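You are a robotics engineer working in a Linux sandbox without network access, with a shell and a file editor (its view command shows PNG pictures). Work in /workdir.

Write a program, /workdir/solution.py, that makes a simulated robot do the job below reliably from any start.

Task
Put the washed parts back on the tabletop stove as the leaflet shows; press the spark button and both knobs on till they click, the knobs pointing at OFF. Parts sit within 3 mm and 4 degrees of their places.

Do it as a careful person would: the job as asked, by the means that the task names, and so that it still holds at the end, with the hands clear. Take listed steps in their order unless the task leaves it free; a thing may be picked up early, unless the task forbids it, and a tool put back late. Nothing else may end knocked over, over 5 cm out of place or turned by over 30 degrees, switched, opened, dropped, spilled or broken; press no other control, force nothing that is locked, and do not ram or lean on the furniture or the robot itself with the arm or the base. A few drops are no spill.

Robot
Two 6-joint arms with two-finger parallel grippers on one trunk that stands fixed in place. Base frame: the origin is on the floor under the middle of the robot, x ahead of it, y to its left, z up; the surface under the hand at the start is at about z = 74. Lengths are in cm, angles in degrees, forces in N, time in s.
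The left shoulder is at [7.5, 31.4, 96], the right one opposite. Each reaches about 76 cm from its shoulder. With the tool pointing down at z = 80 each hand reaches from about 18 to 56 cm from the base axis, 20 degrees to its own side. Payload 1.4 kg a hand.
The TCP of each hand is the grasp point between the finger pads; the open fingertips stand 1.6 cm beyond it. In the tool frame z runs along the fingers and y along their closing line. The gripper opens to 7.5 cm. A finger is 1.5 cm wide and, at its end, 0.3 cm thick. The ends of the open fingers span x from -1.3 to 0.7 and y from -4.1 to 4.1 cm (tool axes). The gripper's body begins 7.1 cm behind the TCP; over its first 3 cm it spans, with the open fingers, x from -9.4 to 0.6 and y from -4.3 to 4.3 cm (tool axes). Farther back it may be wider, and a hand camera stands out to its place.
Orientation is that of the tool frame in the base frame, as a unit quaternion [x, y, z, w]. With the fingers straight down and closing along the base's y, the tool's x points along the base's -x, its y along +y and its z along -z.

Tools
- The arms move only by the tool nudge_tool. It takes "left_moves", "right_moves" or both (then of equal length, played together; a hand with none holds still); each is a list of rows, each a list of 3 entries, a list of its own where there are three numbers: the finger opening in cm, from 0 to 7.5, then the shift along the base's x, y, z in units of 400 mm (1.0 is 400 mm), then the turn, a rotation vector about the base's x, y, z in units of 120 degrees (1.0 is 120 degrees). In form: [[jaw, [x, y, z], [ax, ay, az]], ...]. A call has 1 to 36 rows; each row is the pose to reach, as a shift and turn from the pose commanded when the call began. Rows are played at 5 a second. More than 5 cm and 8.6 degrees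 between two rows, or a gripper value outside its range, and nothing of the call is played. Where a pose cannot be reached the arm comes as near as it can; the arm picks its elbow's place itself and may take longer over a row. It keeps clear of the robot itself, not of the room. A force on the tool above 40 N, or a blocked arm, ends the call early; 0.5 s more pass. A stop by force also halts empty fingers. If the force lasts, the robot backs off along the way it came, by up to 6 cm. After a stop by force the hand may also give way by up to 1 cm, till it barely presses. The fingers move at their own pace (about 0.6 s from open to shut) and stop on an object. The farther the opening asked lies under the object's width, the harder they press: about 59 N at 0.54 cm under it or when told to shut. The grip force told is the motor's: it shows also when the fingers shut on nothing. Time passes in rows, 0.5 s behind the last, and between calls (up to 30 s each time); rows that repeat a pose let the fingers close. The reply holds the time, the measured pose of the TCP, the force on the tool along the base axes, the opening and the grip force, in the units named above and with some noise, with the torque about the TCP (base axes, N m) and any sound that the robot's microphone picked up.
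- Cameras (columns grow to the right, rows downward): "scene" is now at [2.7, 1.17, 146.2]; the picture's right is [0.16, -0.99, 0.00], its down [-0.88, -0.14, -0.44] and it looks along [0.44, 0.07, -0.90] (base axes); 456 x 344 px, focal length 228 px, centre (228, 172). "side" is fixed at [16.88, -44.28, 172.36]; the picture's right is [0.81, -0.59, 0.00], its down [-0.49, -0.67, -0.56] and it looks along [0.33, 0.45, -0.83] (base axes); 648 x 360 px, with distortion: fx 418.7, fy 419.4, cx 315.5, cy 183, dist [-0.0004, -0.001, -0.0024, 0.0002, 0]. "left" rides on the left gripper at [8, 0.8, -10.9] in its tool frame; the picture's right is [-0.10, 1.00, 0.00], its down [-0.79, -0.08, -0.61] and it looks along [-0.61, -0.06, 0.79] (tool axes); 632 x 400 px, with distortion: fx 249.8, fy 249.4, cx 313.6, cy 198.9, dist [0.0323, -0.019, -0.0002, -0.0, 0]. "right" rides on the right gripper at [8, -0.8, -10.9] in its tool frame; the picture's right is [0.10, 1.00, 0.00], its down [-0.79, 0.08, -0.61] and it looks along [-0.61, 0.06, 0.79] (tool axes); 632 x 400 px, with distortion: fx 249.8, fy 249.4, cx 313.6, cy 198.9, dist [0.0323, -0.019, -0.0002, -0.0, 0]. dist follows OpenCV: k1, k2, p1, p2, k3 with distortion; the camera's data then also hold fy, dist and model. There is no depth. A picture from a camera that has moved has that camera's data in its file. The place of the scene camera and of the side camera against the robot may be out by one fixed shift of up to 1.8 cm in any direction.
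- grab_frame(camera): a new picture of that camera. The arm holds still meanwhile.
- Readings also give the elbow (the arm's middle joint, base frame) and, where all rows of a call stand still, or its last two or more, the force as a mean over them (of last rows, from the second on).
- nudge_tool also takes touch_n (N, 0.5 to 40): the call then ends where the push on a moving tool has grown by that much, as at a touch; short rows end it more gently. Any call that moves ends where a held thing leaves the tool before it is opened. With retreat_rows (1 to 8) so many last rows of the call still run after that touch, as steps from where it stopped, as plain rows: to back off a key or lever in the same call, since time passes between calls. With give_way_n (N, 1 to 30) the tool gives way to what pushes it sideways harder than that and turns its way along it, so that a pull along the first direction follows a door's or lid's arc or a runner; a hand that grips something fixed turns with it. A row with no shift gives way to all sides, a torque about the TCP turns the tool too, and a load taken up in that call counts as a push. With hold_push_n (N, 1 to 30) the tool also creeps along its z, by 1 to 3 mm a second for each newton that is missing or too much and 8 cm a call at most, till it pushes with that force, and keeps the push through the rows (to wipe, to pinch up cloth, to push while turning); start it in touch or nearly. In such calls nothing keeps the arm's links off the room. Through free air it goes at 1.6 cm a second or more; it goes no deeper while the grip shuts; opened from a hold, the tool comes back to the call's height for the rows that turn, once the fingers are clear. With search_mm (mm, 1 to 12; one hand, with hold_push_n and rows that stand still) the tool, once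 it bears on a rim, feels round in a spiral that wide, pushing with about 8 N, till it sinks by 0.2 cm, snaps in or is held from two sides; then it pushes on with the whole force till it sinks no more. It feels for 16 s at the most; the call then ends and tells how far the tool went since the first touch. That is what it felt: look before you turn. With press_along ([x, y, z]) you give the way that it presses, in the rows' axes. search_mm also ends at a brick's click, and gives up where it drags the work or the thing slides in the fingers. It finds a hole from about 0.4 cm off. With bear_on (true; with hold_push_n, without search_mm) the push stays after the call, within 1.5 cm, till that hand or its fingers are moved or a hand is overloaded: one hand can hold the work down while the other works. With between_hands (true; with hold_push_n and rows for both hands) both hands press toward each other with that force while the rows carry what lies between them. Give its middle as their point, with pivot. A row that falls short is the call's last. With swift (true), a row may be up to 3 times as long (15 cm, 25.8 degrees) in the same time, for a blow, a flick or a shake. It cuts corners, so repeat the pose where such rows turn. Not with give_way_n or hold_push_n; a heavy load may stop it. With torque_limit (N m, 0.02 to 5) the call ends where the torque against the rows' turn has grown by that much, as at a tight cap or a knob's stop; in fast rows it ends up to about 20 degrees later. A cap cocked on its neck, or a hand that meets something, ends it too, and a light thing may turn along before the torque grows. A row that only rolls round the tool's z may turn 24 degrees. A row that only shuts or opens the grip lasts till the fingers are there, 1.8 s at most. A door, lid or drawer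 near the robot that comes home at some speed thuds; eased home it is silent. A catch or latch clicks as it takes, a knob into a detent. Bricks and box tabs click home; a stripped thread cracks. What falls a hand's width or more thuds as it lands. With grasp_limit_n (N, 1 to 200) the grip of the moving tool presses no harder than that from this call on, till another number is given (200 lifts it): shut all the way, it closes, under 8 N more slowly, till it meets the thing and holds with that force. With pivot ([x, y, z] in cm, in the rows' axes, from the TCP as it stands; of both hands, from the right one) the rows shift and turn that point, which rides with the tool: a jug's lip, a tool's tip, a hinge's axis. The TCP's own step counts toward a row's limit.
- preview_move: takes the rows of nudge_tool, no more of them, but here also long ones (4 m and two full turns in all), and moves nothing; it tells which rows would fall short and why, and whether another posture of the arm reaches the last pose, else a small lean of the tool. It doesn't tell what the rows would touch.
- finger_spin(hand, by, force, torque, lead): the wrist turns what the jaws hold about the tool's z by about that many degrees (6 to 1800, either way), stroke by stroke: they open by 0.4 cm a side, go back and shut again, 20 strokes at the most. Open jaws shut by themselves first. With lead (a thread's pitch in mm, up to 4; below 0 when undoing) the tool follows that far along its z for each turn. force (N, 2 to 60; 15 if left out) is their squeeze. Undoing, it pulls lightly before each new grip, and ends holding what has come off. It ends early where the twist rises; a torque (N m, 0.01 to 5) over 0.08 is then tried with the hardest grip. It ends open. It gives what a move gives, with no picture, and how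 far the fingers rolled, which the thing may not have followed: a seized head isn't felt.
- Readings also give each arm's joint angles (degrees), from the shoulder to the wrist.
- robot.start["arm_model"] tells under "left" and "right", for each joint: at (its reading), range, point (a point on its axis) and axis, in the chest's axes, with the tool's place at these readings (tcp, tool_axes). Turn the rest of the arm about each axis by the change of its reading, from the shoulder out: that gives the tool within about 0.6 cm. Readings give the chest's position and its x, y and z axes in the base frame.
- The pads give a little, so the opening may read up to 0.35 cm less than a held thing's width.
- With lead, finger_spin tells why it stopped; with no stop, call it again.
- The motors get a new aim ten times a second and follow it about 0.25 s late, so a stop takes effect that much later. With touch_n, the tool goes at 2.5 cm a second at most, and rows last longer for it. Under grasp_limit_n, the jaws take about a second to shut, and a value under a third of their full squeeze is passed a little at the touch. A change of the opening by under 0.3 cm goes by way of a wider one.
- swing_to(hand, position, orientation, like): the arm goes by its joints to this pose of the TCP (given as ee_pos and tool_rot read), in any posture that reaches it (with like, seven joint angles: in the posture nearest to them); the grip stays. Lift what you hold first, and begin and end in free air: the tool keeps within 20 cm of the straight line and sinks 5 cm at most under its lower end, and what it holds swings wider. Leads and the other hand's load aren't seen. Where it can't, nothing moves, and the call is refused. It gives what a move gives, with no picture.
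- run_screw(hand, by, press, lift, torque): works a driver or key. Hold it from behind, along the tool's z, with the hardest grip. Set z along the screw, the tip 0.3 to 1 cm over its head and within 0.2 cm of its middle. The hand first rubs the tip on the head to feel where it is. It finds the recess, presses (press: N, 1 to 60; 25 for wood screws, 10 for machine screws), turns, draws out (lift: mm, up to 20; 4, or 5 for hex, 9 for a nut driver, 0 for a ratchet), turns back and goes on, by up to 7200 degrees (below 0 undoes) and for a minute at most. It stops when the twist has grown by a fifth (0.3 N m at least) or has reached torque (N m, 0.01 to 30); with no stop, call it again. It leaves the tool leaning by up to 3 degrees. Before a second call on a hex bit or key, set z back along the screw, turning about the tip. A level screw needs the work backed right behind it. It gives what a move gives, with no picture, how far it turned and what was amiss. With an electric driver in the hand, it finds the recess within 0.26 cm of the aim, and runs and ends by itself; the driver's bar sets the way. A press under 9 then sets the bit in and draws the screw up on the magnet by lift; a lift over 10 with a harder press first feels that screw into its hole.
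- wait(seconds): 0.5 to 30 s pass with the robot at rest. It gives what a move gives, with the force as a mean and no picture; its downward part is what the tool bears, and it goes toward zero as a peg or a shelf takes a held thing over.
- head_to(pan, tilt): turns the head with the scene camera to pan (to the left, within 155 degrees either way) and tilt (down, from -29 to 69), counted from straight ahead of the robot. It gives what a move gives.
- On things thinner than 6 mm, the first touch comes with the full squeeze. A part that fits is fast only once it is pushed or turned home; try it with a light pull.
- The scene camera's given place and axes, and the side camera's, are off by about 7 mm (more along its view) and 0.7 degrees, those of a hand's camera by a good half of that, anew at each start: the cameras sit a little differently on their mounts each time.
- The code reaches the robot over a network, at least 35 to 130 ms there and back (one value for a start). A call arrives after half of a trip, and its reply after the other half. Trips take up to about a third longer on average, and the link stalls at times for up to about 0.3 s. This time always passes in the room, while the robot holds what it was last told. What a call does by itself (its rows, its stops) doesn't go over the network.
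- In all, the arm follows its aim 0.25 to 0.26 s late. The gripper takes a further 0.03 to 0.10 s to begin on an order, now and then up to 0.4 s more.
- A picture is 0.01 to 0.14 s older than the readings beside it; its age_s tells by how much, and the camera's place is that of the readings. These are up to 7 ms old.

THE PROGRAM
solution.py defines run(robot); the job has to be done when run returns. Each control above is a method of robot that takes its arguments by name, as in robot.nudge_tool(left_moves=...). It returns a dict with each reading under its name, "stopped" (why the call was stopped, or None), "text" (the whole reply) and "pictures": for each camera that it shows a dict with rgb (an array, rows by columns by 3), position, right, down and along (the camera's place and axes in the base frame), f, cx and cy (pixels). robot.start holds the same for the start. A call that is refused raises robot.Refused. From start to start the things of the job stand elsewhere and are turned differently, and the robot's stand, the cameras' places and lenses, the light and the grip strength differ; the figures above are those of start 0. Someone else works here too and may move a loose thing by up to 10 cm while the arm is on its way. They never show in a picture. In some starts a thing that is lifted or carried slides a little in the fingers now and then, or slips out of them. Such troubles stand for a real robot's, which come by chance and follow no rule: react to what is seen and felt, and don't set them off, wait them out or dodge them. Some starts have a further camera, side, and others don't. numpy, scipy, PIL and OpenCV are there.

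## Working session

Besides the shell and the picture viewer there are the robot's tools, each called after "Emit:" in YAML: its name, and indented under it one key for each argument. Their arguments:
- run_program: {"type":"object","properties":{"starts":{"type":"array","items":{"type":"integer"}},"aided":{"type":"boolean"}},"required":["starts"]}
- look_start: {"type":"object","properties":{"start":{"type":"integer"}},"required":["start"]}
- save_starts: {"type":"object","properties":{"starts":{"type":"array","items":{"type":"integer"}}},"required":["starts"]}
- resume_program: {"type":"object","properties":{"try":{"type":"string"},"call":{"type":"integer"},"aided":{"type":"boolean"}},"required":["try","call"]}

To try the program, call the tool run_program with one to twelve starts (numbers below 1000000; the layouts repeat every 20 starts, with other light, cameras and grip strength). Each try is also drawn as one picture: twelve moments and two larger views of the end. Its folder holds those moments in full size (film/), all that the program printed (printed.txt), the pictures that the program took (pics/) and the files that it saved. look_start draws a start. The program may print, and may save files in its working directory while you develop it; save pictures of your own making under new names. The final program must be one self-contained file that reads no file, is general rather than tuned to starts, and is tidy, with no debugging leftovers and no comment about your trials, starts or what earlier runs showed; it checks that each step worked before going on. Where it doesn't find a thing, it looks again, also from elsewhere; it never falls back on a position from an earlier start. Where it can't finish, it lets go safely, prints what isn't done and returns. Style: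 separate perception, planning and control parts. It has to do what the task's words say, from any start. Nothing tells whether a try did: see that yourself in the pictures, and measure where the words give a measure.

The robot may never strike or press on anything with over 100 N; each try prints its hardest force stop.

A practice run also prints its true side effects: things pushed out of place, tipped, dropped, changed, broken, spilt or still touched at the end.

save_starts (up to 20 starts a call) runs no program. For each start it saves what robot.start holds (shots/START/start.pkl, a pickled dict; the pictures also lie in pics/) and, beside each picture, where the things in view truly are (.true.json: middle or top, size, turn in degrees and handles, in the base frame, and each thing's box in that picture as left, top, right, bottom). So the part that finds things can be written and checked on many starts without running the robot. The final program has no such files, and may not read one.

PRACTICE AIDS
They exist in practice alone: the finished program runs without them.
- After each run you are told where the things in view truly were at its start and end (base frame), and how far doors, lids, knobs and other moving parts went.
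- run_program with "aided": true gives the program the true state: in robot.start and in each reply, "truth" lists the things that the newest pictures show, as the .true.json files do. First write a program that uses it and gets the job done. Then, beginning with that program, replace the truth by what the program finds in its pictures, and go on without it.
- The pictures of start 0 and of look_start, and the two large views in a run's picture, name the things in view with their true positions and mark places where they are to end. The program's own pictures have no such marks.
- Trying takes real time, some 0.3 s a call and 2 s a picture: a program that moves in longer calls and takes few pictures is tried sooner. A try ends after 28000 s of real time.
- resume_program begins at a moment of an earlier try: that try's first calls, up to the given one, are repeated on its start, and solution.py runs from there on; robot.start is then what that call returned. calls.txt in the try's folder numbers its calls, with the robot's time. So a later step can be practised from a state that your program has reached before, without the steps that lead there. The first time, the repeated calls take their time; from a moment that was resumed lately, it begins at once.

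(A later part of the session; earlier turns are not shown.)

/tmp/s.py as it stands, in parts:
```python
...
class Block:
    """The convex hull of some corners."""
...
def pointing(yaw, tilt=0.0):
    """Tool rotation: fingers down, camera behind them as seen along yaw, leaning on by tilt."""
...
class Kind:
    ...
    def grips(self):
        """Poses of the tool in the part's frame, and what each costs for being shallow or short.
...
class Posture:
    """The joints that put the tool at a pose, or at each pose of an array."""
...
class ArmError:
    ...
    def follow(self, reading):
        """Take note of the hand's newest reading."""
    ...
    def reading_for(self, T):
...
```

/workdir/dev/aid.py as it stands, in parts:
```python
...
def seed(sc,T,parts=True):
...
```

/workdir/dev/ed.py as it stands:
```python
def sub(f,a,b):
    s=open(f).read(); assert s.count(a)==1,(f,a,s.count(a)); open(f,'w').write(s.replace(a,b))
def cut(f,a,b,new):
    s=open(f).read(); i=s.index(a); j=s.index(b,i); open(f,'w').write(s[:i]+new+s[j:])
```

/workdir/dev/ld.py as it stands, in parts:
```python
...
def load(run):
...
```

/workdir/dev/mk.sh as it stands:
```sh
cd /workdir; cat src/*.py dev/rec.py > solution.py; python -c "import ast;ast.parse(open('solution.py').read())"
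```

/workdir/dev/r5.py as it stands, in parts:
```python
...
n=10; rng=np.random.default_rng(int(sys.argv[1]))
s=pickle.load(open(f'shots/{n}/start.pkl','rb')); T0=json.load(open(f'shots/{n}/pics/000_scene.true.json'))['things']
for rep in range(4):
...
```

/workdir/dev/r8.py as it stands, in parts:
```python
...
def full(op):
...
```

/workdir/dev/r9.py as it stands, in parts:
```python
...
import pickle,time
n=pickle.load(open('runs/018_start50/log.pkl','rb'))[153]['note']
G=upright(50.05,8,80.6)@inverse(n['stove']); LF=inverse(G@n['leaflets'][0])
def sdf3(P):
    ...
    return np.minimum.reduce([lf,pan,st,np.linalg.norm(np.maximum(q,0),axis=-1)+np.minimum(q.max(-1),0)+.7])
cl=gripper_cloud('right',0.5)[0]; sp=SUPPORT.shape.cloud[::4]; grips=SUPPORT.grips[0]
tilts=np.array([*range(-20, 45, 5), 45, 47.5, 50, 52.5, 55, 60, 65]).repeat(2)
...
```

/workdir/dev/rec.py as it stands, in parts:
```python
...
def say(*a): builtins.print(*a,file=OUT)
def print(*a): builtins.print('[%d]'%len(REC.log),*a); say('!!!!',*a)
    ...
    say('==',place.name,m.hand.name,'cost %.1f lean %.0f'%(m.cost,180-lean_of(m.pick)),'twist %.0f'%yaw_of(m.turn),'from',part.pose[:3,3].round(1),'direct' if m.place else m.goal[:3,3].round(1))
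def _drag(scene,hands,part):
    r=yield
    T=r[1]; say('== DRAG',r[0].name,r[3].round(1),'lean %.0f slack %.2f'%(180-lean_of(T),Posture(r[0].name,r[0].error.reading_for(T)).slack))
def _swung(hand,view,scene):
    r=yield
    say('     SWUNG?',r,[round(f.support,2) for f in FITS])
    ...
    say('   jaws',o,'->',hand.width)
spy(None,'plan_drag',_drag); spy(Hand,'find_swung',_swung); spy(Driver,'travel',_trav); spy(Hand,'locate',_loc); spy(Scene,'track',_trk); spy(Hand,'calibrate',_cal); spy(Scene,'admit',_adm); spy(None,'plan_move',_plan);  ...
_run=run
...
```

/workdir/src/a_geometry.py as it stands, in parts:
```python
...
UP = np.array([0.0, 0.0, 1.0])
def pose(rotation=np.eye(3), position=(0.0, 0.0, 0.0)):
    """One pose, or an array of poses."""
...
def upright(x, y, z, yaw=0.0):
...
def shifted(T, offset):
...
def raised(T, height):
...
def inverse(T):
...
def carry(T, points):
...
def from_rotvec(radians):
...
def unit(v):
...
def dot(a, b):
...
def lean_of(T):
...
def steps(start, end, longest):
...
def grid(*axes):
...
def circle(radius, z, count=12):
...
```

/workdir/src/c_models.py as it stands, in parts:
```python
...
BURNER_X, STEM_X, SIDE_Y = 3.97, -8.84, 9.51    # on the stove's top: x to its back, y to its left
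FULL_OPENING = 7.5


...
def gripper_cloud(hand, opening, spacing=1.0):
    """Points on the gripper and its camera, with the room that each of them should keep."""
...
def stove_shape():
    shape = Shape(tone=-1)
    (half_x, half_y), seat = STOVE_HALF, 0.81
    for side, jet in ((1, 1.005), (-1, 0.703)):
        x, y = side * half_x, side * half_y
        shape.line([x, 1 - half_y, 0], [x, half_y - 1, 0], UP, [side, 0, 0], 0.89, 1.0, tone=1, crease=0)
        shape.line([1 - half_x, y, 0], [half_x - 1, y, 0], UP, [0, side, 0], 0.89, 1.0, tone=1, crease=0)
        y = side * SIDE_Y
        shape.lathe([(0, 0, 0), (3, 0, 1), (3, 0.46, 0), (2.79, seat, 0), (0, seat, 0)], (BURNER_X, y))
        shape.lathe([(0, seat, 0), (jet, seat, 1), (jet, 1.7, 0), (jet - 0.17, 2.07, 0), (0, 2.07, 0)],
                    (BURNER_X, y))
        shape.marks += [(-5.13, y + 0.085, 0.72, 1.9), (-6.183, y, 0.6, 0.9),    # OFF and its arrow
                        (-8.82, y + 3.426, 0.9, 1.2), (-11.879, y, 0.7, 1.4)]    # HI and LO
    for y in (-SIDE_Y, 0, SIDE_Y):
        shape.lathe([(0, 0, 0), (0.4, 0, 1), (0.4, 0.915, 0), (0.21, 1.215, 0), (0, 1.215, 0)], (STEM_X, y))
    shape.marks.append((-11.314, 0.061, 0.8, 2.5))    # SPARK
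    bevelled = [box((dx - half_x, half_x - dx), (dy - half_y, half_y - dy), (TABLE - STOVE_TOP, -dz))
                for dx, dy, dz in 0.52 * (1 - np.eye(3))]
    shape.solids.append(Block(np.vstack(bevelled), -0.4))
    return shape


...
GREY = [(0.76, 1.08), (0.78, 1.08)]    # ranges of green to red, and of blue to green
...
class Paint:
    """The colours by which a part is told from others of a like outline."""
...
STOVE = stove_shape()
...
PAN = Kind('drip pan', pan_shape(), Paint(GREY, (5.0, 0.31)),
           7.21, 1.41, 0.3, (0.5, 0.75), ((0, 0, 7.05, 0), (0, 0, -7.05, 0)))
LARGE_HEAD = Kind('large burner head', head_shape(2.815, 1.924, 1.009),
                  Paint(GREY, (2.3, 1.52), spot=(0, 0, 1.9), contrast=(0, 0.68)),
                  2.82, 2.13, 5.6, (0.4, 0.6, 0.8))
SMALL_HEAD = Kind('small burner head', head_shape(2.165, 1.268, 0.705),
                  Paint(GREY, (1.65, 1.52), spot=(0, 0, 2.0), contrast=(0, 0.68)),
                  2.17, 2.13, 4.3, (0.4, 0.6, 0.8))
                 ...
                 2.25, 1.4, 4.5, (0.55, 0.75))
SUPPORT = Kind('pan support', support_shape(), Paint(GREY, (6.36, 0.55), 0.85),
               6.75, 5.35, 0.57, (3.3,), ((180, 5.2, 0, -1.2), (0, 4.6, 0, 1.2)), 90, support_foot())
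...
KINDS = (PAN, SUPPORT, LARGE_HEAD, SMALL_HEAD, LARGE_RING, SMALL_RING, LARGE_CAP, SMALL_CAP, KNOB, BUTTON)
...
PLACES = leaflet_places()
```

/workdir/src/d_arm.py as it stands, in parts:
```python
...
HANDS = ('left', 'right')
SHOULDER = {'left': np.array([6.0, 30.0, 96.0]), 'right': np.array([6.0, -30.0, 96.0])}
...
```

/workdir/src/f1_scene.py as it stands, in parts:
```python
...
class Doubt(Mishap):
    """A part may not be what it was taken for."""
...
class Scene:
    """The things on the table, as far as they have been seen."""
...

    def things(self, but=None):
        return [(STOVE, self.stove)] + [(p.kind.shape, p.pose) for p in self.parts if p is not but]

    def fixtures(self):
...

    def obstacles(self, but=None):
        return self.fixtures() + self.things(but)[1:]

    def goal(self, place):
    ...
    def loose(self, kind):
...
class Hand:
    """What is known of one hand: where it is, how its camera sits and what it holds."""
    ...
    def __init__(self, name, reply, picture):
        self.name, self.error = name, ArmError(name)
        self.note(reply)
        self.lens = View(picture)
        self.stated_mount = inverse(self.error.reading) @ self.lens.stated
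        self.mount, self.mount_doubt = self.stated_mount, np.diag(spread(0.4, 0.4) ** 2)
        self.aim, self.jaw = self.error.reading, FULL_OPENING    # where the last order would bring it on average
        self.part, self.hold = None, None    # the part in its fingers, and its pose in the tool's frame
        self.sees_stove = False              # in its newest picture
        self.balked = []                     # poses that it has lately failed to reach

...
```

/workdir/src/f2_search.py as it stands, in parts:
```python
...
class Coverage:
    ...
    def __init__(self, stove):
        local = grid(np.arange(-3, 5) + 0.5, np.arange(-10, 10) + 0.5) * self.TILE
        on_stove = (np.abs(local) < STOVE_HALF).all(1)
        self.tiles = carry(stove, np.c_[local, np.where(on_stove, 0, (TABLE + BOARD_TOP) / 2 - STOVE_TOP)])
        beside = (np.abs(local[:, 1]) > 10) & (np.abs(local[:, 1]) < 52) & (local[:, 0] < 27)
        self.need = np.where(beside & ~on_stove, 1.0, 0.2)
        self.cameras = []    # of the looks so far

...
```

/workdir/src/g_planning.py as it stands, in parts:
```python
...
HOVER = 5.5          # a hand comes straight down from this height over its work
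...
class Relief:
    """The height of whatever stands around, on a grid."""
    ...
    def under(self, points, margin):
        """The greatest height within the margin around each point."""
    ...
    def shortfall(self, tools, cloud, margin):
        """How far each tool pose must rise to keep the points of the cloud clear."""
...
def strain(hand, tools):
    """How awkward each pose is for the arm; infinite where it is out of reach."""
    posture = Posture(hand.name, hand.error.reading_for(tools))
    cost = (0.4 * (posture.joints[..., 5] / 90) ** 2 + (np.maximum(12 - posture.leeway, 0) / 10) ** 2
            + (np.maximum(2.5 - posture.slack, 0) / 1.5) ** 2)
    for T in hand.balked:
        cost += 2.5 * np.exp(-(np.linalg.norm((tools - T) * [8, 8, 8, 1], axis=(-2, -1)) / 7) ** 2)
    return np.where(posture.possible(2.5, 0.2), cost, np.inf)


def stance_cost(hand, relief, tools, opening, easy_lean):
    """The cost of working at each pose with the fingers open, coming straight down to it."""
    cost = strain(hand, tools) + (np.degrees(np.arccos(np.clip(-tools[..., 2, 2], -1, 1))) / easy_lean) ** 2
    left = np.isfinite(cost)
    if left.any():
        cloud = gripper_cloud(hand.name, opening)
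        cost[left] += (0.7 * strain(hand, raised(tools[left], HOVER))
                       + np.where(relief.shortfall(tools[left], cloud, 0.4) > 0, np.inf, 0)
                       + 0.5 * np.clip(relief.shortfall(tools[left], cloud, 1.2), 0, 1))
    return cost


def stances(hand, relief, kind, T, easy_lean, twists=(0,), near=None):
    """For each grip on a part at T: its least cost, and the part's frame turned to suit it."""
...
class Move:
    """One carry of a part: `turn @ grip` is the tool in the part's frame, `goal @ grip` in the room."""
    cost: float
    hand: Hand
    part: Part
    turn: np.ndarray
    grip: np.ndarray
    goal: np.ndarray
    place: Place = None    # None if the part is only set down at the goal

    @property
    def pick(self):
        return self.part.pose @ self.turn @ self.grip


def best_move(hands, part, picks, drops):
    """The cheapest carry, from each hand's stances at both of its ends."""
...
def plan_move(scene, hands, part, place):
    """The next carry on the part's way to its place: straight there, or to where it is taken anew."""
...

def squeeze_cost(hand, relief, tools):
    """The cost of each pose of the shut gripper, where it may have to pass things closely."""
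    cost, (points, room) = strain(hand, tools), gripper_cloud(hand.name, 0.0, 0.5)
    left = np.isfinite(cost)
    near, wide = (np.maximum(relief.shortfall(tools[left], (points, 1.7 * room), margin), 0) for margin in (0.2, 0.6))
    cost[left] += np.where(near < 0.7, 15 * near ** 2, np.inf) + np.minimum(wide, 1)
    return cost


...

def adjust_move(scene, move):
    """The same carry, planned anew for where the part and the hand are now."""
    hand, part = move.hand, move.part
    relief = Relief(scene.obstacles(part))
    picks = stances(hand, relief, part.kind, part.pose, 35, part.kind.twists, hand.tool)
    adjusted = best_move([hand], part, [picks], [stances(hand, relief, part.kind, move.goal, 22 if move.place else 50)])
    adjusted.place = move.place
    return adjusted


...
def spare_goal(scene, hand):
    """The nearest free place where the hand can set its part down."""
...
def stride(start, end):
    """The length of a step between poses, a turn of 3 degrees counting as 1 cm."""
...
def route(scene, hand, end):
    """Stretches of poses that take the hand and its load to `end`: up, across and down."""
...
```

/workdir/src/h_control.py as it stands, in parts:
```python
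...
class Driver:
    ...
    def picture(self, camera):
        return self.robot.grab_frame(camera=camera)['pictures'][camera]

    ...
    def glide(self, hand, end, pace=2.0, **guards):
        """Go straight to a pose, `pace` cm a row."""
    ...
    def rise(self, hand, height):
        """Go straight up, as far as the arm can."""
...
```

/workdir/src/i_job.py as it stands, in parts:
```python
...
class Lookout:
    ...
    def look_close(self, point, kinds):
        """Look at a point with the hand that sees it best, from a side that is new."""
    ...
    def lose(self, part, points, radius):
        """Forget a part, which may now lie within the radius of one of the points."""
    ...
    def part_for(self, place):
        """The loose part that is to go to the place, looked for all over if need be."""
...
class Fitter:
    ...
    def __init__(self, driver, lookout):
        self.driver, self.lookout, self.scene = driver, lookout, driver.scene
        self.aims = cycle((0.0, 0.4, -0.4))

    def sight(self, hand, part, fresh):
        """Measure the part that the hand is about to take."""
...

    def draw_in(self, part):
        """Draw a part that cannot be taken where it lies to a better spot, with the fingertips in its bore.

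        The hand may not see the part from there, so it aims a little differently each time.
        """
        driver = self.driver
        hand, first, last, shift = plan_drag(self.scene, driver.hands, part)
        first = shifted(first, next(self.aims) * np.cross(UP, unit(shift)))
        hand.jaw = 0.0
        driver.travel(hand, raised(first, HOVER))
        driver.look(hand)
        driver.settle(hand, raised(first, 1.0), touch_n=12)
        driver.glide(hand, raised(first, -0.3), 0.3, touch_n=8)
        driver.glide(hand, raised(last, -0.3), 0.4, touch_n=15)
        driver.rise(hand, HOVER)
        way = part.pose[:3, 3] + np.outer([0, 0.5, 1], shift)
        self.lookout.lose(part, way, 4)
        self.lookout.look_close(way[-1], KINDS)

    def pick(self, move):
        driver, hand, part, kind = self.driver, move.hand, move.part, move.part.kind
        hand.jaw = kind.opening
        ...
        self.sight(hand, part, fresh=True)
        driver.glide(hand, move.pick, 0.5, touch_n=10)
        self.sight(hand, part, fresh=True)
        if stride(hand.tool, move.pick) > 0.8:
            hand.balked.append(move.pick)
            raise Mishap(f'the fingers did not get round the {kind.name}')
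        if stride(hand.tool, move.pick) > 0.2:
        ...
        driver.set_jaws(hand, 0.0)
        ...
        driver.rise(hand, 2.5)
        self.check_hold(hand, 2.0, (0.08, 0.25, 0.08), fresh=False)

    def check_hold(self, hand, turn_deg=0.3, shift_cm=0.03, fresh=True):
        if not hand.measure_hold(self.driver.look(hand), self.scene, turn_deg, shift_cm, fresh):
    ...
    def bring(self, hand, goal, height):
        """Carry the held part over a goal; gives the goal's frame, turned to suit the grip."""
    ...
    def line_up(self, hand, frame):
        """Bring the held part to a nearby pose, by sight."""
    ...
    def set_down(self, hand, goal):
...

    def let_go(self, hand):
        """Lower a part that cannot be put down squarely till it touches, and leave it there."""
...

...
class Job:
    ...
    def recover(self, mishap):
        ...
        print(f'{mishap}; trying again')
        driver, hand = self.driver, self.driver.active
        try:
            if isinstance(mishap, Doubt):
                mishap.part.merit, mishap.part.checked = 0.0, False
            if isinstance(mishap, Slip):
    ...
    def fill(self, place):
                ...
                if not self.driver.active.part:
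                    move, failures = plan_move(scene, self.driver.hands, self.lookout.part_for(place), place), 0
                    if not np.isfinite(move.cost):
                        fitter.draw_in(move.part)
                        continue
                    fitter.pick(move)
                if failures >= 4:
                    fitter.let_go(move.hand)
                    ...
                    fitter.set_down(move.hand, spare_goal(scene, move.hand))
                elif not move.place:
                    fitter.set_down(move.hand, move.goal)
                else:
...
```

```bash
cd /workdir && cat > /tmp/e1.py <<'EOF'
exec(open('dev/ed.py').read())
f='src/c_models.py'
sub(f,"Block(np.vstack(bevelled), -0.4)","Block(np.vstack(bevelled), -0.15)")
f='src/f1_scene.py'
sub(f,"""    def things(self, but=None):
        return [(STOVE, self.stove)] + [(p.kind.shape, p.pose) for p in self.parts if p is not but]
""","""    def things(self, *but):
        return [(STOVE, self.stove)] + [(p.kind.shape, p.pose) for p in self.parts if p not in but]
""")
sub(f,"""    def obstacles(self, but=None):
        return self.fixtures() + self.things(but)[1:]
""","""    def obstacles(self, *but):
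        return self.fixtures() + self.things(*but)[1:]
""")
f='src/f2_search.py'
sub(f,"np.arange(-3, 5) + 0.5","np.arange(-3, 7) + 0.5")
f='src/g_planning.py'
sub(f,"""        cloud = gripper_cloud(hand.name, opening)
        cost[left] += (0.7 * strain(hand, raised(tools[left], HOVER))
                       + np.where(relief.shortfall(tools[left], cloud, 0.4) > 0, np.inf, 0)
                       + 0.5 * np.clip(relief.shortfall(tools[left], cloud, 1.2), 0, 1))
""","""        cloud, line_of_sight = gripper_cloud(hand.name, opening), np.linspace((2, 0, -1.3), hand.mount[:3, 3], 14)
        cost[left] += (0.7 * strain(hand, raised(tools[left], HOVER))
                       + np.where(relief.shortfall(tools[left], cloud, 0.4) > 0, np.inf, 0)
                       + 0.5 * np.clip(relief.shortfall(tools[left], cloud, 1.2), 0, 1)
                       + 4 * np.clip(relief.shortfall(tools[left], (line_of_sight, 0.3), 0.2), 0, 1))
""")
sub(f,"""    place: Place = None    # None if the part is only set down at the goal
""","""    place: Place = None          # that the part is fitted to at the goal
    catch: Part = None           # or another part that it rakes in from the goal,
    stroke: np.ndarray = None    # by this shift; with neither, it is only set down there
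""")
cut(f,"def squeeze_cost(","def adjust_move(",'''def easier_spots(scene, hands, part):
    """Shifts along the ground that bring a part to where it can be taken, with what taking it costs there."""
    kind, relief = part.kind, Relief(scene.obstacles(part))
    outline = carry(part.pose, circle(kind.radius, 0))
    for length in (5, 7, 9, 11, 14):
        for shift in circle(length, 0, 24):
            if (relief.under(outline + np.outer(steps(0.2, 1, 0.1), shift)[:, None], 0.4) < outline[0, 2] + 0.4).all():
                costs = [stances(hand, relief, kind, shifted(part.pose, shift), 35)[0].min() for hand in hands]
                yield min(costs) + 0.1 * length, shift


def rake_strokes(part, shift):
    """Ways to shift a part with a tilted pan support: its first poses, their strokes and their costs.

    The lowest stretch of the hoop starts just behind the part, which goes midway between the
    stroke and the direction that the hoop faces.
    """
    skew, tilt, spin, aside = grid(range(-40, 41, 10), range(10, 91, 10), range(0, 90, 15), range(-2, 3)).T
    heading = np.degrees(np.arctan2(shift[1], shift[0]))
    facing, tilted, spun = (from_rotvec(np.outer(np.radians(angles), axis))
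                            for angles, axis in ((heading + skew / 2, UP), (-tilt, (0, 1, 0)), (spin, UP)))
    behind = np.c_[np.full(len(aside), -part.kind.radius - 1.3), aside, np.full(len(aside), 0.9)]
    offsets = dot(facing, (behind - tilted @ (-HOOP_RADIUS, 0, 0.27))[:, None])
    strokes = from_rotvec(np.outer(np.radians(-skew / 2), UP)) @ (shift + unit(shift))
    drift = np.linalg.norm(shift) * np.sin(np.radians(skew / 2))
    cost = (skew / 30) ** 2 + (aside / 2.5) ** 2 + ((aside - drift) / 2.5) ** 2
    return pose(facing @ tilted @ spun, part.pose[:3, 3] + offsets), strokes, cost


def plan_rake(scene, hands, part):
    """How to rake a part that cannot be taken where it lies to a better spot, with a loose pan support."""
    best, cloud = Move(np.inf, *[None] * 5), (SUPPORT.shape.cloud[::4], 0.1)
    spots = sorted(easier_spots(scene, hands, part), key=lambda spot: spot[0])[:6]
    for rake in [support for support in scene.loose(SUPPORT) if support is not part]:
        before, after = Relief(scene.obstacles(rake)), Relief(scene.obstacles(rake, part))
        picks = [stances(hand, before, SUPPORT, rake.pose, 60) for hand in hands]
        for spot_cost, shift in spots:
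            frames, strokes, cost = rake_strokes(part, shift)
            for relief, share in ((before, 0), (after, 0.33), (after, 0.67), (after, 1)):
                way = shifted(frames, share * strokes)
                for margin, penalty in ((0.4, np.inf), (0.8, 1.0), (1.2, 0.4)):
                    cost += np.where(relief.shortfall(way, cloud, margin) > 0, penalty, 0)
            for i in np.argsort(cost)[:min(np.isfinite(cost).sum(), 150)]:
                move = best_move(hands, rake, picks, [stances(hand, before, SUPPORT, frames[i], 60) for hand in hands])
                last = shifted(move.goal, strokes[i]) @ move.grip
                move.cost += spot_cost + cost[i] + stance_cost(move.hand, after, last[None], SUPPORT.opening, 60)[0]
                best = min(best, replace(move, catch=part, stroke=strokes[i]), key=lambda m: m.cost)
    if not np.isfinite(best.cost):
        raise Doubt(part, f'the {part.kind.name} is out of reach')
    return best


''')
sub(f,"""    adjusted = best_move([hand], part, [picks], [stances(hand, relief, part.kind, move.goal, 22 if move.place else 50)])
    adjusted.place = move.place
    return adjusted
""","""    adjusted = best_move([hand], part, [picks], [stances(hand, relief, part.kind, move.goal, 22 if move.place else 50)])
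    return replace(move, cost=adjusted.cost, turn=adjusted.turn, grip=adjusted.grip, goal=adjusted.goal)
""")
sub('src/c_models.py',"FULL_OPENING = 7.5\n","HOOP_RADIUS = 6.36                              # of a pan support\nFULL_OPENING = 7.5\n")
sub('src/c_models.py',"Paint(GREY, (6.36, 0.55), 0.85)","Paint(GREY, (HOOP_RADIUS, 0.55), 0.85)")
f='src/i_job.py'
sub(f,"        self.aims = cycle((0.0, 0.4, -0.4))\n","")
cut(f,"    def draw_in(self, part):","    def pick(self, move):","")
sub(f,"""    def let_go(self, hand):""",'''    def rake(self, move):
        """Draw a part in with the held pan support, put the support away and find the part again."""
        driver, hand, part = self.driver, move.hand, move.catch
        if part in self.scene.parts:
            first = self.bring(hand, move.goal, HOVER)
            self.line_up(hand, raised(first, 2.5))
            self.line_up(hand, first)
            self.lookout.lose(part, part.pose[:3, 3] + np.outer([0, 0.5, 1, 1], move.stroke), 4)
            driver.glide(hand, shifted(first, move.stroke) @ inverse(hand.hold), 0.4, touch_n=12)
            driver.rise(hand, HOVER)
        self.set_down(hand, spare_goal(self.scene, hand))
        self.lookout.look_close(part.pose[:3, 3] + move.stroke, KINDS)

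    def let_go(self, hand):''')
sub(f,"""                    move, failures = plan_move(scene, self.driver.hands, self.lookout.part_for(place), place), 0
                    if not np.isfinite(move.cost):
                        fitter.draw_in(move.part)
                        continue
                    fitter.pick(move)
""","""                    move, failures = plan_move(scene, self.driver.hands, self.lookout.part_for(place), place), 0
                    if not np.isfinite(move.cost):
                        move = plan_rake(scene, self.driver.hands, move.part)
                    fitter.pick(move)
""")
sub(f,"""                elif not move.place:
""","""                elif move.catch:
                    fitter.rake(move)
                elif not move.place:
""")
sub(f,"""        driver.glide(hand, move.pick, 0.5, touch_n=10)
        self.sight(hand, part, fresh=True)
        if stride(hand.tool, move.pick) > 0.8:
            hand.balked.append(move.pick)
""","""        hand.balked.append(move.pick)    # unless it works out
        driver.glide(hand, move.pick, 0.5, touch_n=10)
        self.sight(hand, part, fresh=True)
        if stride(hand.tool, move.pick) > 0.8:
""")
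sub(f,"""        self.check_hold(hand, 2.0, (0.08, 0.25, 0.08), fresh=False)
""","""        self.check_hold(hand, 2.0, (0.08, 0.25, 0.08), fresh=False)
        hand.balked.pop()
""")
f='dev/rec.py'
cut(f,"def _drag(","def _swung(","""def _drag(scene,hands,part):
    m=yield
    T=m.goal@m.grip; say('== RAKE',m.hand.name,m.stroke.round(1),'cost %.1f tilt %.0f lean %.0f pick %.0f slack %.2f'%(m.cost,lean_of(m.goal),180-lean_of(T),180-lean_of(m.pick),Posture(m.hand.name,m.hand.error.reading_for(T)).slack))
""")
sub(f,"'plan_drag'","'plan_rake'")
EOF
python /tmp/e1.py; head -20 src/a_geometry.py
```

```text
"""Reassemble the tabletop stove in the order of its leaflet.

Lengths are in cm, angles in degrees unless a name says otherwise. A pose is a 4 x 4 matrix.
"""
from dataclasses import dataclass
from functools import cached_property, lru_cache
from itertools import cycle

import cv2
import numpy as np
from scipy.spatial import ConvexHull
from scipy.spatial.transform import Rotation

# ======================================================================================
# Geometry
# ======================================================================================

UP = np.array([0.0, 0.0, 1.0])
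```

```bash
cd /workdir && cat > /tmp/e2.py <<'EOF'
exec(open('dev/ed.py').read())
f='src/a_geometry.py'
sub(f,"from dataclasses import dataclass\n","from dataclasses import dataclass, replace\n")
sub(f,"from itertools import cycle\n","")
f='src/i_job.py'
sub(f,"        hand.balked.append(move.pick)    # unless it works out\n","")
sub(f,"        hand.balked.pop()\n","")
sub(f,"""        driver, hand = self.driver, self.driver.active
        try:
""","""        driver, hand = self.driver, self.driver.active
        hand.balked.append(hand.tool)
        try:
""")
sub('src/g_planning.py',"cost += 2.5 * np.exp(","cost += 1.3 * np.exp(")
sub('src/f1_scene.py',"# poses that it has lately failed to reach","# poses at which it has lately failed")
EOF
python /tmp/e2.py; cat > dev/r10.py <<'EOF'
exec(open('/workdir/dev/r9.py').read().split('cl=gripper')[0].replace("n=pickle","n0=n=pickle"))
import json
n=10; rng=np.random.default_rng(int(sys.argv[1]))
s=pickle.load(open(f'shots/{n}/start.pkl','rb')); T0=json.load(open(f'shots/{n}/pics/000_scene.true.json'))['things']
for rep in range(int(sys.argv[2])):
    sc=Scene(); seed(sc,T0); sc.leaflets=[inverse(LF)]; hands=[Hand(h,s,s['pictures'][h]) for h in HANDS]
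    for h in hands:
        h.error.follow(pose(pointing(0),(25,48 if h.name=='left' else -48,100))); h.error.state[:6]+=rng.normal(size=6)*[1,1,1,3,3,3]; h.error.state[9:12]+=rng.normal(size=3)*.3
    part=[p for p in sc.parts if p.kind is SMALL_HEAD][0]; part.pose=shifted(part.pose,rng.normal(size=3)*[.2,.2,.1])
    if len(sys.argv)>3: part.pose[:2,3]=list(map(float,sys.argv[3:5]))
    for p in sc.parts:
        if p.kind in (PAN,LARGE_HEAD): p.pose=sc.goal([q for q in PLACES if q.kind is p.kind][int(p.pose[1,3]<0 and p.kind is PAN)]); p.place=True
    t=time.time()
    print('direct %.1f'%plan_move(sc,hands,part,PLACES[3]).cost,end=' ')
    try: m=plan_rake(sc,hands,part)
    except Mishap as e: print(e); continue
    h=m.hand; T=m.goal@m.grip; P=Posture(h.name,h.error.reading_for(T)); nrm=m.goal[:3,2]
    print(h.name,m.stroke.round(1),'%.0fs cost %.1f tilt %.0f face %.0f pick %.0f lean %.0f slack %.1f'%(time.time()-t,m.cost,lean_of(m.goal),np.degrees(np.arctan2(-nrm[1],-nrm[0])),180-lean_of(m.pick),180-lean_of(T),P.slack),P.joints.round(0),T[:3,3].round(1),m.goal[:3,3].round(1))
    print('    clear',[round(float(sdf3(carry(shifted(m.goal,m.stroke*u),SUPPORT.shape.cloud)).min()),1) for u in (0,.25,.5,.75,1)],[round(float(sdf3(carry(shifted(T,m.stroke*u),gripper_cloud(h.name,.5)[0])).min()),1) for u in (0,.5,1)])
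    h.error.follow(h.error.reading_for(raised(m.pick,2.5))); h.part=m.part; h.hold=inverse(m.grip); h.width=.57
    try: legs=route(sc,h,raised(T,HOVER)); print('    route ok',legs[1][:,2,3].max().round(1))
    except Mishap as e: print('   ',e)
EOF
time OMP_NUM_THREADS=1 python dev/r10.py 1 4
```

```text
direct inf right [-0. -8.  0.] 12s cost 15.4 tilt 50 face -60 pick 45 lean 54 slack 2.8 [ 33.  67.  52.  16.  63. -42.] [64.7 -3.3 83.8] [70.5 -3.3 79.6]
    clear [1.0, 1.0, 1.0, 1.1, 0.8] [2.0, 2.4, 2.8]
    route ok 95.1
direct inf right [-0.7 -8.   0. ] 12s cost 18.0 tilt 40 face -55 pick 45 lean 49 slack 3.1 [ 27.  66.  54.   8.  74. -45.] [65.7 -5.1 83.3] [71.1 -3.9 78.7]
    clear [1.3, 1.1, 0.9, 0.8, 0.6] [2.7, 2.9, 3.8]
    route ok 94.4
direct inf right [-0.7 -8.   0. ] 11s cost 17.0 tilt 40 face -55 pick 45 lean 49 slack 3.1 [ 30.  64.  54.  12.  79. -46.] [65.7 -4.8 83.3] [71.1 -3.6 78.7]
    clear [1.3, 1.1, 1.0, 0.8, 0.6] [2.6, 2.8, 3.6]
    route ok 94.5
direct inf right [-0. -8.  0.] 11s cost 17.8 tilt 60 face -60 pick 45 lean 59 slack 2.7 [ 38.  69.  51.   6.  55. -46.] [64.1 -2.2 83.8] [70.2 -2.8 80.2]
    clear [0.9, 0.9, 0.9, 1.0, 1.2] [1.4, 1.4, 1.5]
    route ok 95.6
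real	0m47.449s
user	0m43.061s
sys	0m4.249s
```

```bash
cd /workdir && sed -e 's/^    try: m=plan_rake.*/    print([(round(float(c),1),s[:2].round(1).tolist()) for c,s in sorted(easier_spots(sc,hands,part),key=lambda s:s[0])[:14]]); continue\n    try: pass/' dev/r10.py > /tmp/r11.py; OMP_NUM_THREADS=1 python /tmp/r11.py 1 2;  OMP_NUM_THREADS=1 python dev/r10.py 2 2 79 -31
```

```text
direct inf [(8.4, [1.8, -6.8]), (inf, [4.3, 2.5]), (inf, [3.5, 3.5]), (inf, [2.5, 4.3]), (inf, [1.3, 4.8]), (inf, [0.0, 5.0]), (inf, [-1.3, 4.8]), (inf, [-2.5, 4.3]), (inf, [-2.5, -4.3]), (inf, [-1.3, -4.8]), (inf, [-0.0, -5.0]), (inf, [1.3, -4.8]), (inf, [2.5, -4.3]), (inf, [3.5, 6.1])]
direct inf [(9.9, [1.8, -6.8]), (inf, [3.5, 3.5]), (inf, [2.5, 4.3]), (inf, [1.3, 4.8]), (inf, [0.0, 5.0]), (inf, [-1.3, 4.8]), (inf, [-2.5, 4.3]), (inf, [-2.5, -4.3]), (inf, [-1.3, -4.8]), (inf, [-0.0, -5.0]), (inf, [1.3, -4.8]), (inf, [2.5, -4.3]), (inf, [3.5, 6.1]), (inf, [1.8, 6.8])]
direct inf right [-8.  0.  0.] 40s cost 5.7 tilt 10 face 180 pick 60 lean 50 slack 3.0 [-1. 65. 53. 12. 93. -2.] [ 71.7 -31.   81.3] [ 76.2 -31.   75.8]
    clear [3.3, 2.9, 2.5, 2.1, 1.8] [7.2, 5.9, 5.9]
    route ok 87.9
direct inf right [-8.  0.  0.] 40s cost 5.7 tilt 10 face 180 pick 60 lean 50 slack 2.8 [-2. 66. 52.  9. 90. -2.] [ 71.7 -31.   81.4] [ 76.2 -31.   75.9]
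    clear [3.4, 3.0, 2.6, 2.2, 1.9] [7.3, 6.0, 6.0]
    route ok 88.0
```

```bash
cd /workdir && cat > /tmp/r12.py <<'EOF'
src=open('/workdir/dev/r10.py').read().split("    t=time.time()")[0]
src+='''
    relief=Relief(sc.obstacles(part)); h=hands[1]
    print('    ',np.arange(65,72.1,1))
    for y in np.arange(-6,-14.1,-1):
        row=[]
        for x in np.arange(65,72.1,1):
            T=upright(x,y,74); c,fr=stances(h,relief,SMALL_HEAD,T,35); i=c.argmin(); G=fr[i]@SMALL_HEAD.grips[0][i]
            free=(relief.under(carry(T,circle(2.17,0,24)),.2)<74.4).all()
            row.append('%s%4.1f/%2.0f/%3.0f'%(' ' if free else '#',c[i],180-lean_of(G),np.degrees(np.arctan2(G[1,2],G[0,2]))) if np.isfinite(c[i]) else (' ' if free else '#')+'     -     ')
        print('%4.0f'%y,' '.join(row))
'''
exec(src)
EOF
OMP_NUM_THREADS=1 python /tmp/r12.py 1 3
```

```text
     [65. 66. 67. 68. 69. 70. 71. 72.]
  -6 #     -            -            -            -            -            -            -      #     -     
  -7 #     -            -            -            -            -            -            -      #     -     
  -8 #     -            -            -            -            -            -            -      #     -     
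  -9 #     -            -            -            -            -            -            -      #     -     
 -10 #     -            -            -            -            -            -        4.2/48/ 10 # 5.6/48/ 10
 -11 #     -      #     -      #     -            -        6.7/52/ 60   4.9/52/ 50   3.8/48/ 10 # 3.3/52/ 10
 -12 # 6.4/52/ 70 # 7.2/52/ 70 #     -      # 4.4/52/ 60 # 3.3/52/ 50   3.9/52/ 50 # 3.0/48/ 10 # 3.2/52/ 10
 -13 # 4.0/48/ 60 # 3.2/48/ 60 # 3.1/48/ 50 # 2.6/50/ 50 # 2.6/50/ 50 # 2.7/50/ 40 # 2.9/52/ 40 # 2.8/50/ 10
 -14 # 3.1/45/ 60 # 2.6/50/ 50 # 2.2/45/ 40 # 2.2/45/ 40 # 1.9/48/ 40 # 2.1/50/ 40 # 2.4/48/ 10 # 2.7/52/ 30
     [65. 66. 67. 68. 69. 70. 71. 72.]
  -6 #     -            -            -            -            -            -            -      #     -     
  -7 #     -            -            -            -            -            -            -      #     -     
  -8 #     -            -            -            -            -            -            -      #     -     
  -9 #     -            -            -            -            -            -            -      #     -     
 -10 #     -            -            -            -            -            -        4.9/48/ 10 # 6.5/48/ 10
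 -11 #     -      #     -      #     -            -        7.4/52/ 60   5.1/52/ 50   4.3/48/ 10 # 3.5/52/ 10
 -12 # 6.5/52/ 70 # 7.6/52/ 70 #     -      # 4.8/52/ 60 # 3.3/52/ 50   4.1/52/ 50 # 3.4/48/ 10 # 3.3/52/ 10
 -13 # 4.0/48/ 60 # 3.3/48/ 60 # 3.2/48/ 50 # 2.6/50/ 50 # 2.8/52/ 50 # 2.8/50/ 40 # 3.1/52/ 40 # 3.1/50/ 10
 -14 # 3.2/45/ 60 # 2.6/50/ 50 # 2.2/45/ 40 # 2.2/45/ 40 # 2.0/48/ 40 # 2.2/50/ 40 # 2.6/48/ 10 # 2.8/52/ 30
     [65. 66. 67. 68. 69. 70. 71. 72.]
  -6 #     -            -            -            -            -            -            -      #     -     
  -7 #     -            -            -            -            -            -            -      #     -     
  -8 #     -            -            -            -            -            -            -      #     -     
  -9 #     -            -            -            -            -            -            -      #     -     
 -10 #     -            -            -            -            -            -        4.6/48/ 10 # 6.1/48/ 10
 -11 #     -      #     -      #     -            -        7.0/52/ 60   4.9/52/ 50   4.1/48/ 10 # 3.4/52/ 10
 -12 # 6.4/52/ 70 # 7.3/52/ 70 #     -      # 4.5/52/ 60 # 3.3/52/ 50   4.0/52/ 50 # 3.2/48/ 10 # 3.2/52/ 10
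 -13 # 4.0/48/ 60 # 3.3/48/ 60 # 3.2/48/ 50 # 2.6/50/ 50 # 2.7/50/ 50 # 2.7/50/ 40 # 3.0/52/ 40 # 3.0/50/ 10
 -14 # 3.2/45/ 60 # 2.6/50/ 50 # 2.2/45/ 40 # 2.2/45/ 40 # 1.9/48/ 40 # 2.1/50/ 40 # 2.5/48/ 10 # 2.8/52/ 30
```

```bash
cd /workdir && cat > /tmp/e3.py <<'EOF'
exec(open('dev/ed.py').read())
f='src/g_planning.py'
cut(f,"def easier_spots(","def rake_strokes(",'''def easier_spots(scene, hand, part):
    """Shifts along the ground that bring a part to where the hand can take it, each with its cost."""
    kind, relief = part.kind, Relief(scene.obstacles(part))
    outline, inward = carry(part.pose, circle(kind.radius, 0)), unit(SHOULDER[hand.name] - part.pose[:3, 3])
    for length, way in product((2, 3, 4, 5, 6, 7, 8, 9, 10, 12, 14), circle(1, 0, 48)):
        swept = outline + np.outer(steps(0.3, 1, 0.1), length * way)[:, None]
        if way @ inward > -0.3 and (relief.under(swept, 0.0) < part.pose[2, 3] + 0.4).all():
            yield stances(hand, relief, kind, shifted(part.pose, length * way), 35)[0].min() + 0.1 * length, length * way


''')
cut(f,"def plan_rake(","def adjust_move(",'''def plan_rake(scene, hands, part):
    """How to rake a part that cannot be taken where it lies to a better spot, with a loose pan support."""
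    hand = min(hands, key=lambda hand: np.linalg.norm(SHOULDER[hand.name] - part.pose[:3, 3]))
    spots = sorted(easier_spots(scene, hand, part), key=lambda spot: spot[0])[:6]
    moves, hoop = [], (SUPPORT.shape.cloud[::4], 0.1)
    for rake in [support for support in scene.loose(SUPPORT) if support is not part]:
        before, after = Relief(scene.obstacles(rake)), Relief(scene.obstacles(rake, part))
        picks = stances(hand, before, SUPPORT, rake.pose, 60)
        for spot_cost, shift in spots if np.isfinite(picks[0].min()) else ():
            frames, strokes, cost = rake_strokes(part, shift)
            for relief, share in ((before, 0), (after, 0.33), (after, 0.67), (after, 1)):
                for margin, penalty in ((0.4, np.inf), (0.8, 1.0), (1.2, 0.4)):
                    cost += np.where(relief.shortfall(shifted(frames, share * strokes), hoop, margin) > 0, penalty, 0)
            for i in np.argsort(cost)[:150]:
                move = best_move([hand], rake, [picks], [stances(hand, before, SUPPORT, frames[i], 60)])
                last = shifted(move.goal, strokes[i]) @ move.grip
                move.cost += spot_cost + cost[i] + stance_cost(hand, after, last[None], SUPPORT.opening, 60)[0]
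                moves += [replace(move, catch=part, stroke=strokes[i])] * np.isfinite(move.cost).item()
    if not moves:
        raise Doubt(part, f'the {part.kind.name} is out of reach')
    return min(moves, key=lambda move: move.cost)


''')
sub(f,"""                moves += [replace(move, catch=part, stroke=strokes[i])] * np.isfinite(move.cost).item()
""","""                if np.isfinite(move.cost):
                    moves.append(replace(move, catch=part, stroke=strokes[i]))
""")
sub('src/a_geometry.py',"lru_cache\n","lru_cache\nfrom itertools import product\n")
EOF
python /tmp/e3.py; (OMP_NUM_THREADS=1 python dev/r10.py 1 4 &  OMP_NUM_THREADS=1 python dev/r10.py 2 4; wait); OMP_NUM_THREADS=1 python dev/r10.py 2 1 69.3 -9.5;  OMP_NUM_THREADS=1 python dev/r10.py 2 1 80 -30
```

```text
direct inf right [ -0. -10.   0.] 25s cost 11.9 tilt 50 face -60 pick 45 lean 54 slack 2.8 [ 33.  67.  52.  16.  63. -42.] [64.7 -3.3 83.8] [70.5 -3.3 79.6]
    clear [1.0, 1.0, 1.0, 0.9, 0.5] [2.0, 2.4, 3.5]
    route ok 95.1
direct inf right [ -0. -11.   0.] 24s cost 11.7 tilt 60 face -60 pick 48 lean 60 slack 3.4 [ 35.  69.  55.  -1.  53. -53.] [64.1 -2.2 83.8] [70.2 -2.7 80.2]
    clear [0.9, 0.9, 0.9, 1.2, 0.7] [1.4, 1.4, 2.3]
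    route ok 95.6
direct inf right [ -0. -10.   0.] 25s cost 12.5 tilt 50 face -60 pick 48 lean 55 slack 3.3 [ 34.  65.  55.   7.  67. -48.] [64.9 -3.2 83.6] [70.7 -3.2 79.5]
    clear [1.2, 1.2, 1.1, 0.7, 0.3] [1.8, 2.1, 3.4]
    route ok 95.1
direct inf right [ -0. -11.   0.] 24s cost 10.9 tilt 60 face -60 pick 45 lean 59 slack 2.7 [ 38.  69.  51.   6.  55. -46.] [64.1 -2.2 83.8] [70.2 -2.8 80.2]
    clear [0.9, 0.9, 0.9, 1.1, 0.7] [1.4, 1.4, 2.2]
    route ok 95.6
direct inf right [ -0. -10.   0.] 24s cost 10.8 tilt 60 face -60 pick 45 lean 59 slack 2.8 [ 37.  68.  52.  10.  56. -52.] [64.1 -2.1 84. ] [70.2 -2.6 80.4]
    clear [0.9, 0.9, 0.9, 1.3, 1.0] [1.6, 1.6, 2.1]
    route ok 95.6
direct inf right [ 1.8 -6.8  0. ] 24s cost 11.4 tilt 50 face -45 pick 30 lean 56 slack 3.6 [ 34.  65.  57.   7.  55. -41.] [63.3 -4.3 83. ] [69.7 -3.3 79.8]
    clear [0.6, 1.1, 1.5, 2.0, 1.3] [1.0, 1.2, 1.4]
    route ok 94.3
direct inf right [ -0. -10.   0.] 26s cost 10.9 tilt 60 face -60 pick 48 lean 60 slack 3.2 [ 38.  67.  54.   5.  52. -58.] [64.2 -2.  83.8] [70.3 -2.5 80.3]
    clear [1.0, 1.0, 1.0, 1.3, 0.9] [1.5, 1.5, 2.0]
    route ok 95.6
direct inf right [ -0. -11.   0.] 25s cost 11.6 tilt 50 face -60 pick 45 lean 54 slack 2.8 [ 34.  66.  52.  17.  65. -49.] [64.7 -3.1 83.8] [70.5 -3.  79.6]
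    clear [1.1, 1.1, 1.1, 0.8, 0.3] [2.0, 2.4, 3.8]
    route ok 95.2
direct inf right [-0.5 -6.   0. ] 23s cost 9.2 tilt 50 face -55 pick 30 lean 56 slack 3.6 [ 31.  65.  57.  14.  54. -36.] [64.2 -9.4 82.9] [70.6 -9.6 79.7]
    clear [1.4, 1.2, 1.1, 1.0, 0.9] [1.1, 1.2, 2.6]
    route ok 93.1
direct inf right [-9.7  2.6  0. ] 25s cost 6.2 tilt 10 face 165 pick 60 lean 50 slack 2.1 [ 0. 69. 47. 14. 94.  1.] [ 72.8 -29.5  81.3] [ 77.3 -29.3  75.8]
    clear [3.9, 2.8, 2.3, 1.8, 1.5] [7.0, 5.9, 5.9]
    route ok 87.9
```

```bash
cd /workdir && sh dev/mk.sh && python dev/lint.py solution.py | grep -v "unused param\|unused local"; awk 'length>120{print FILENAME": "FNR}' src/*.py
```

```text
undefined REC in print
undefined REC in tru
undefined REC in _loc
undefined REC in _trk
undefined REC in run
unused globals []
unused methods []
unused attrs ['last']
long lines [1504, 2234, 2239, 2242, 2261, 2264, 2265, 2269, 2275, 2278, 2281, 2287, 2296]
src/g_planning.py: 147
```

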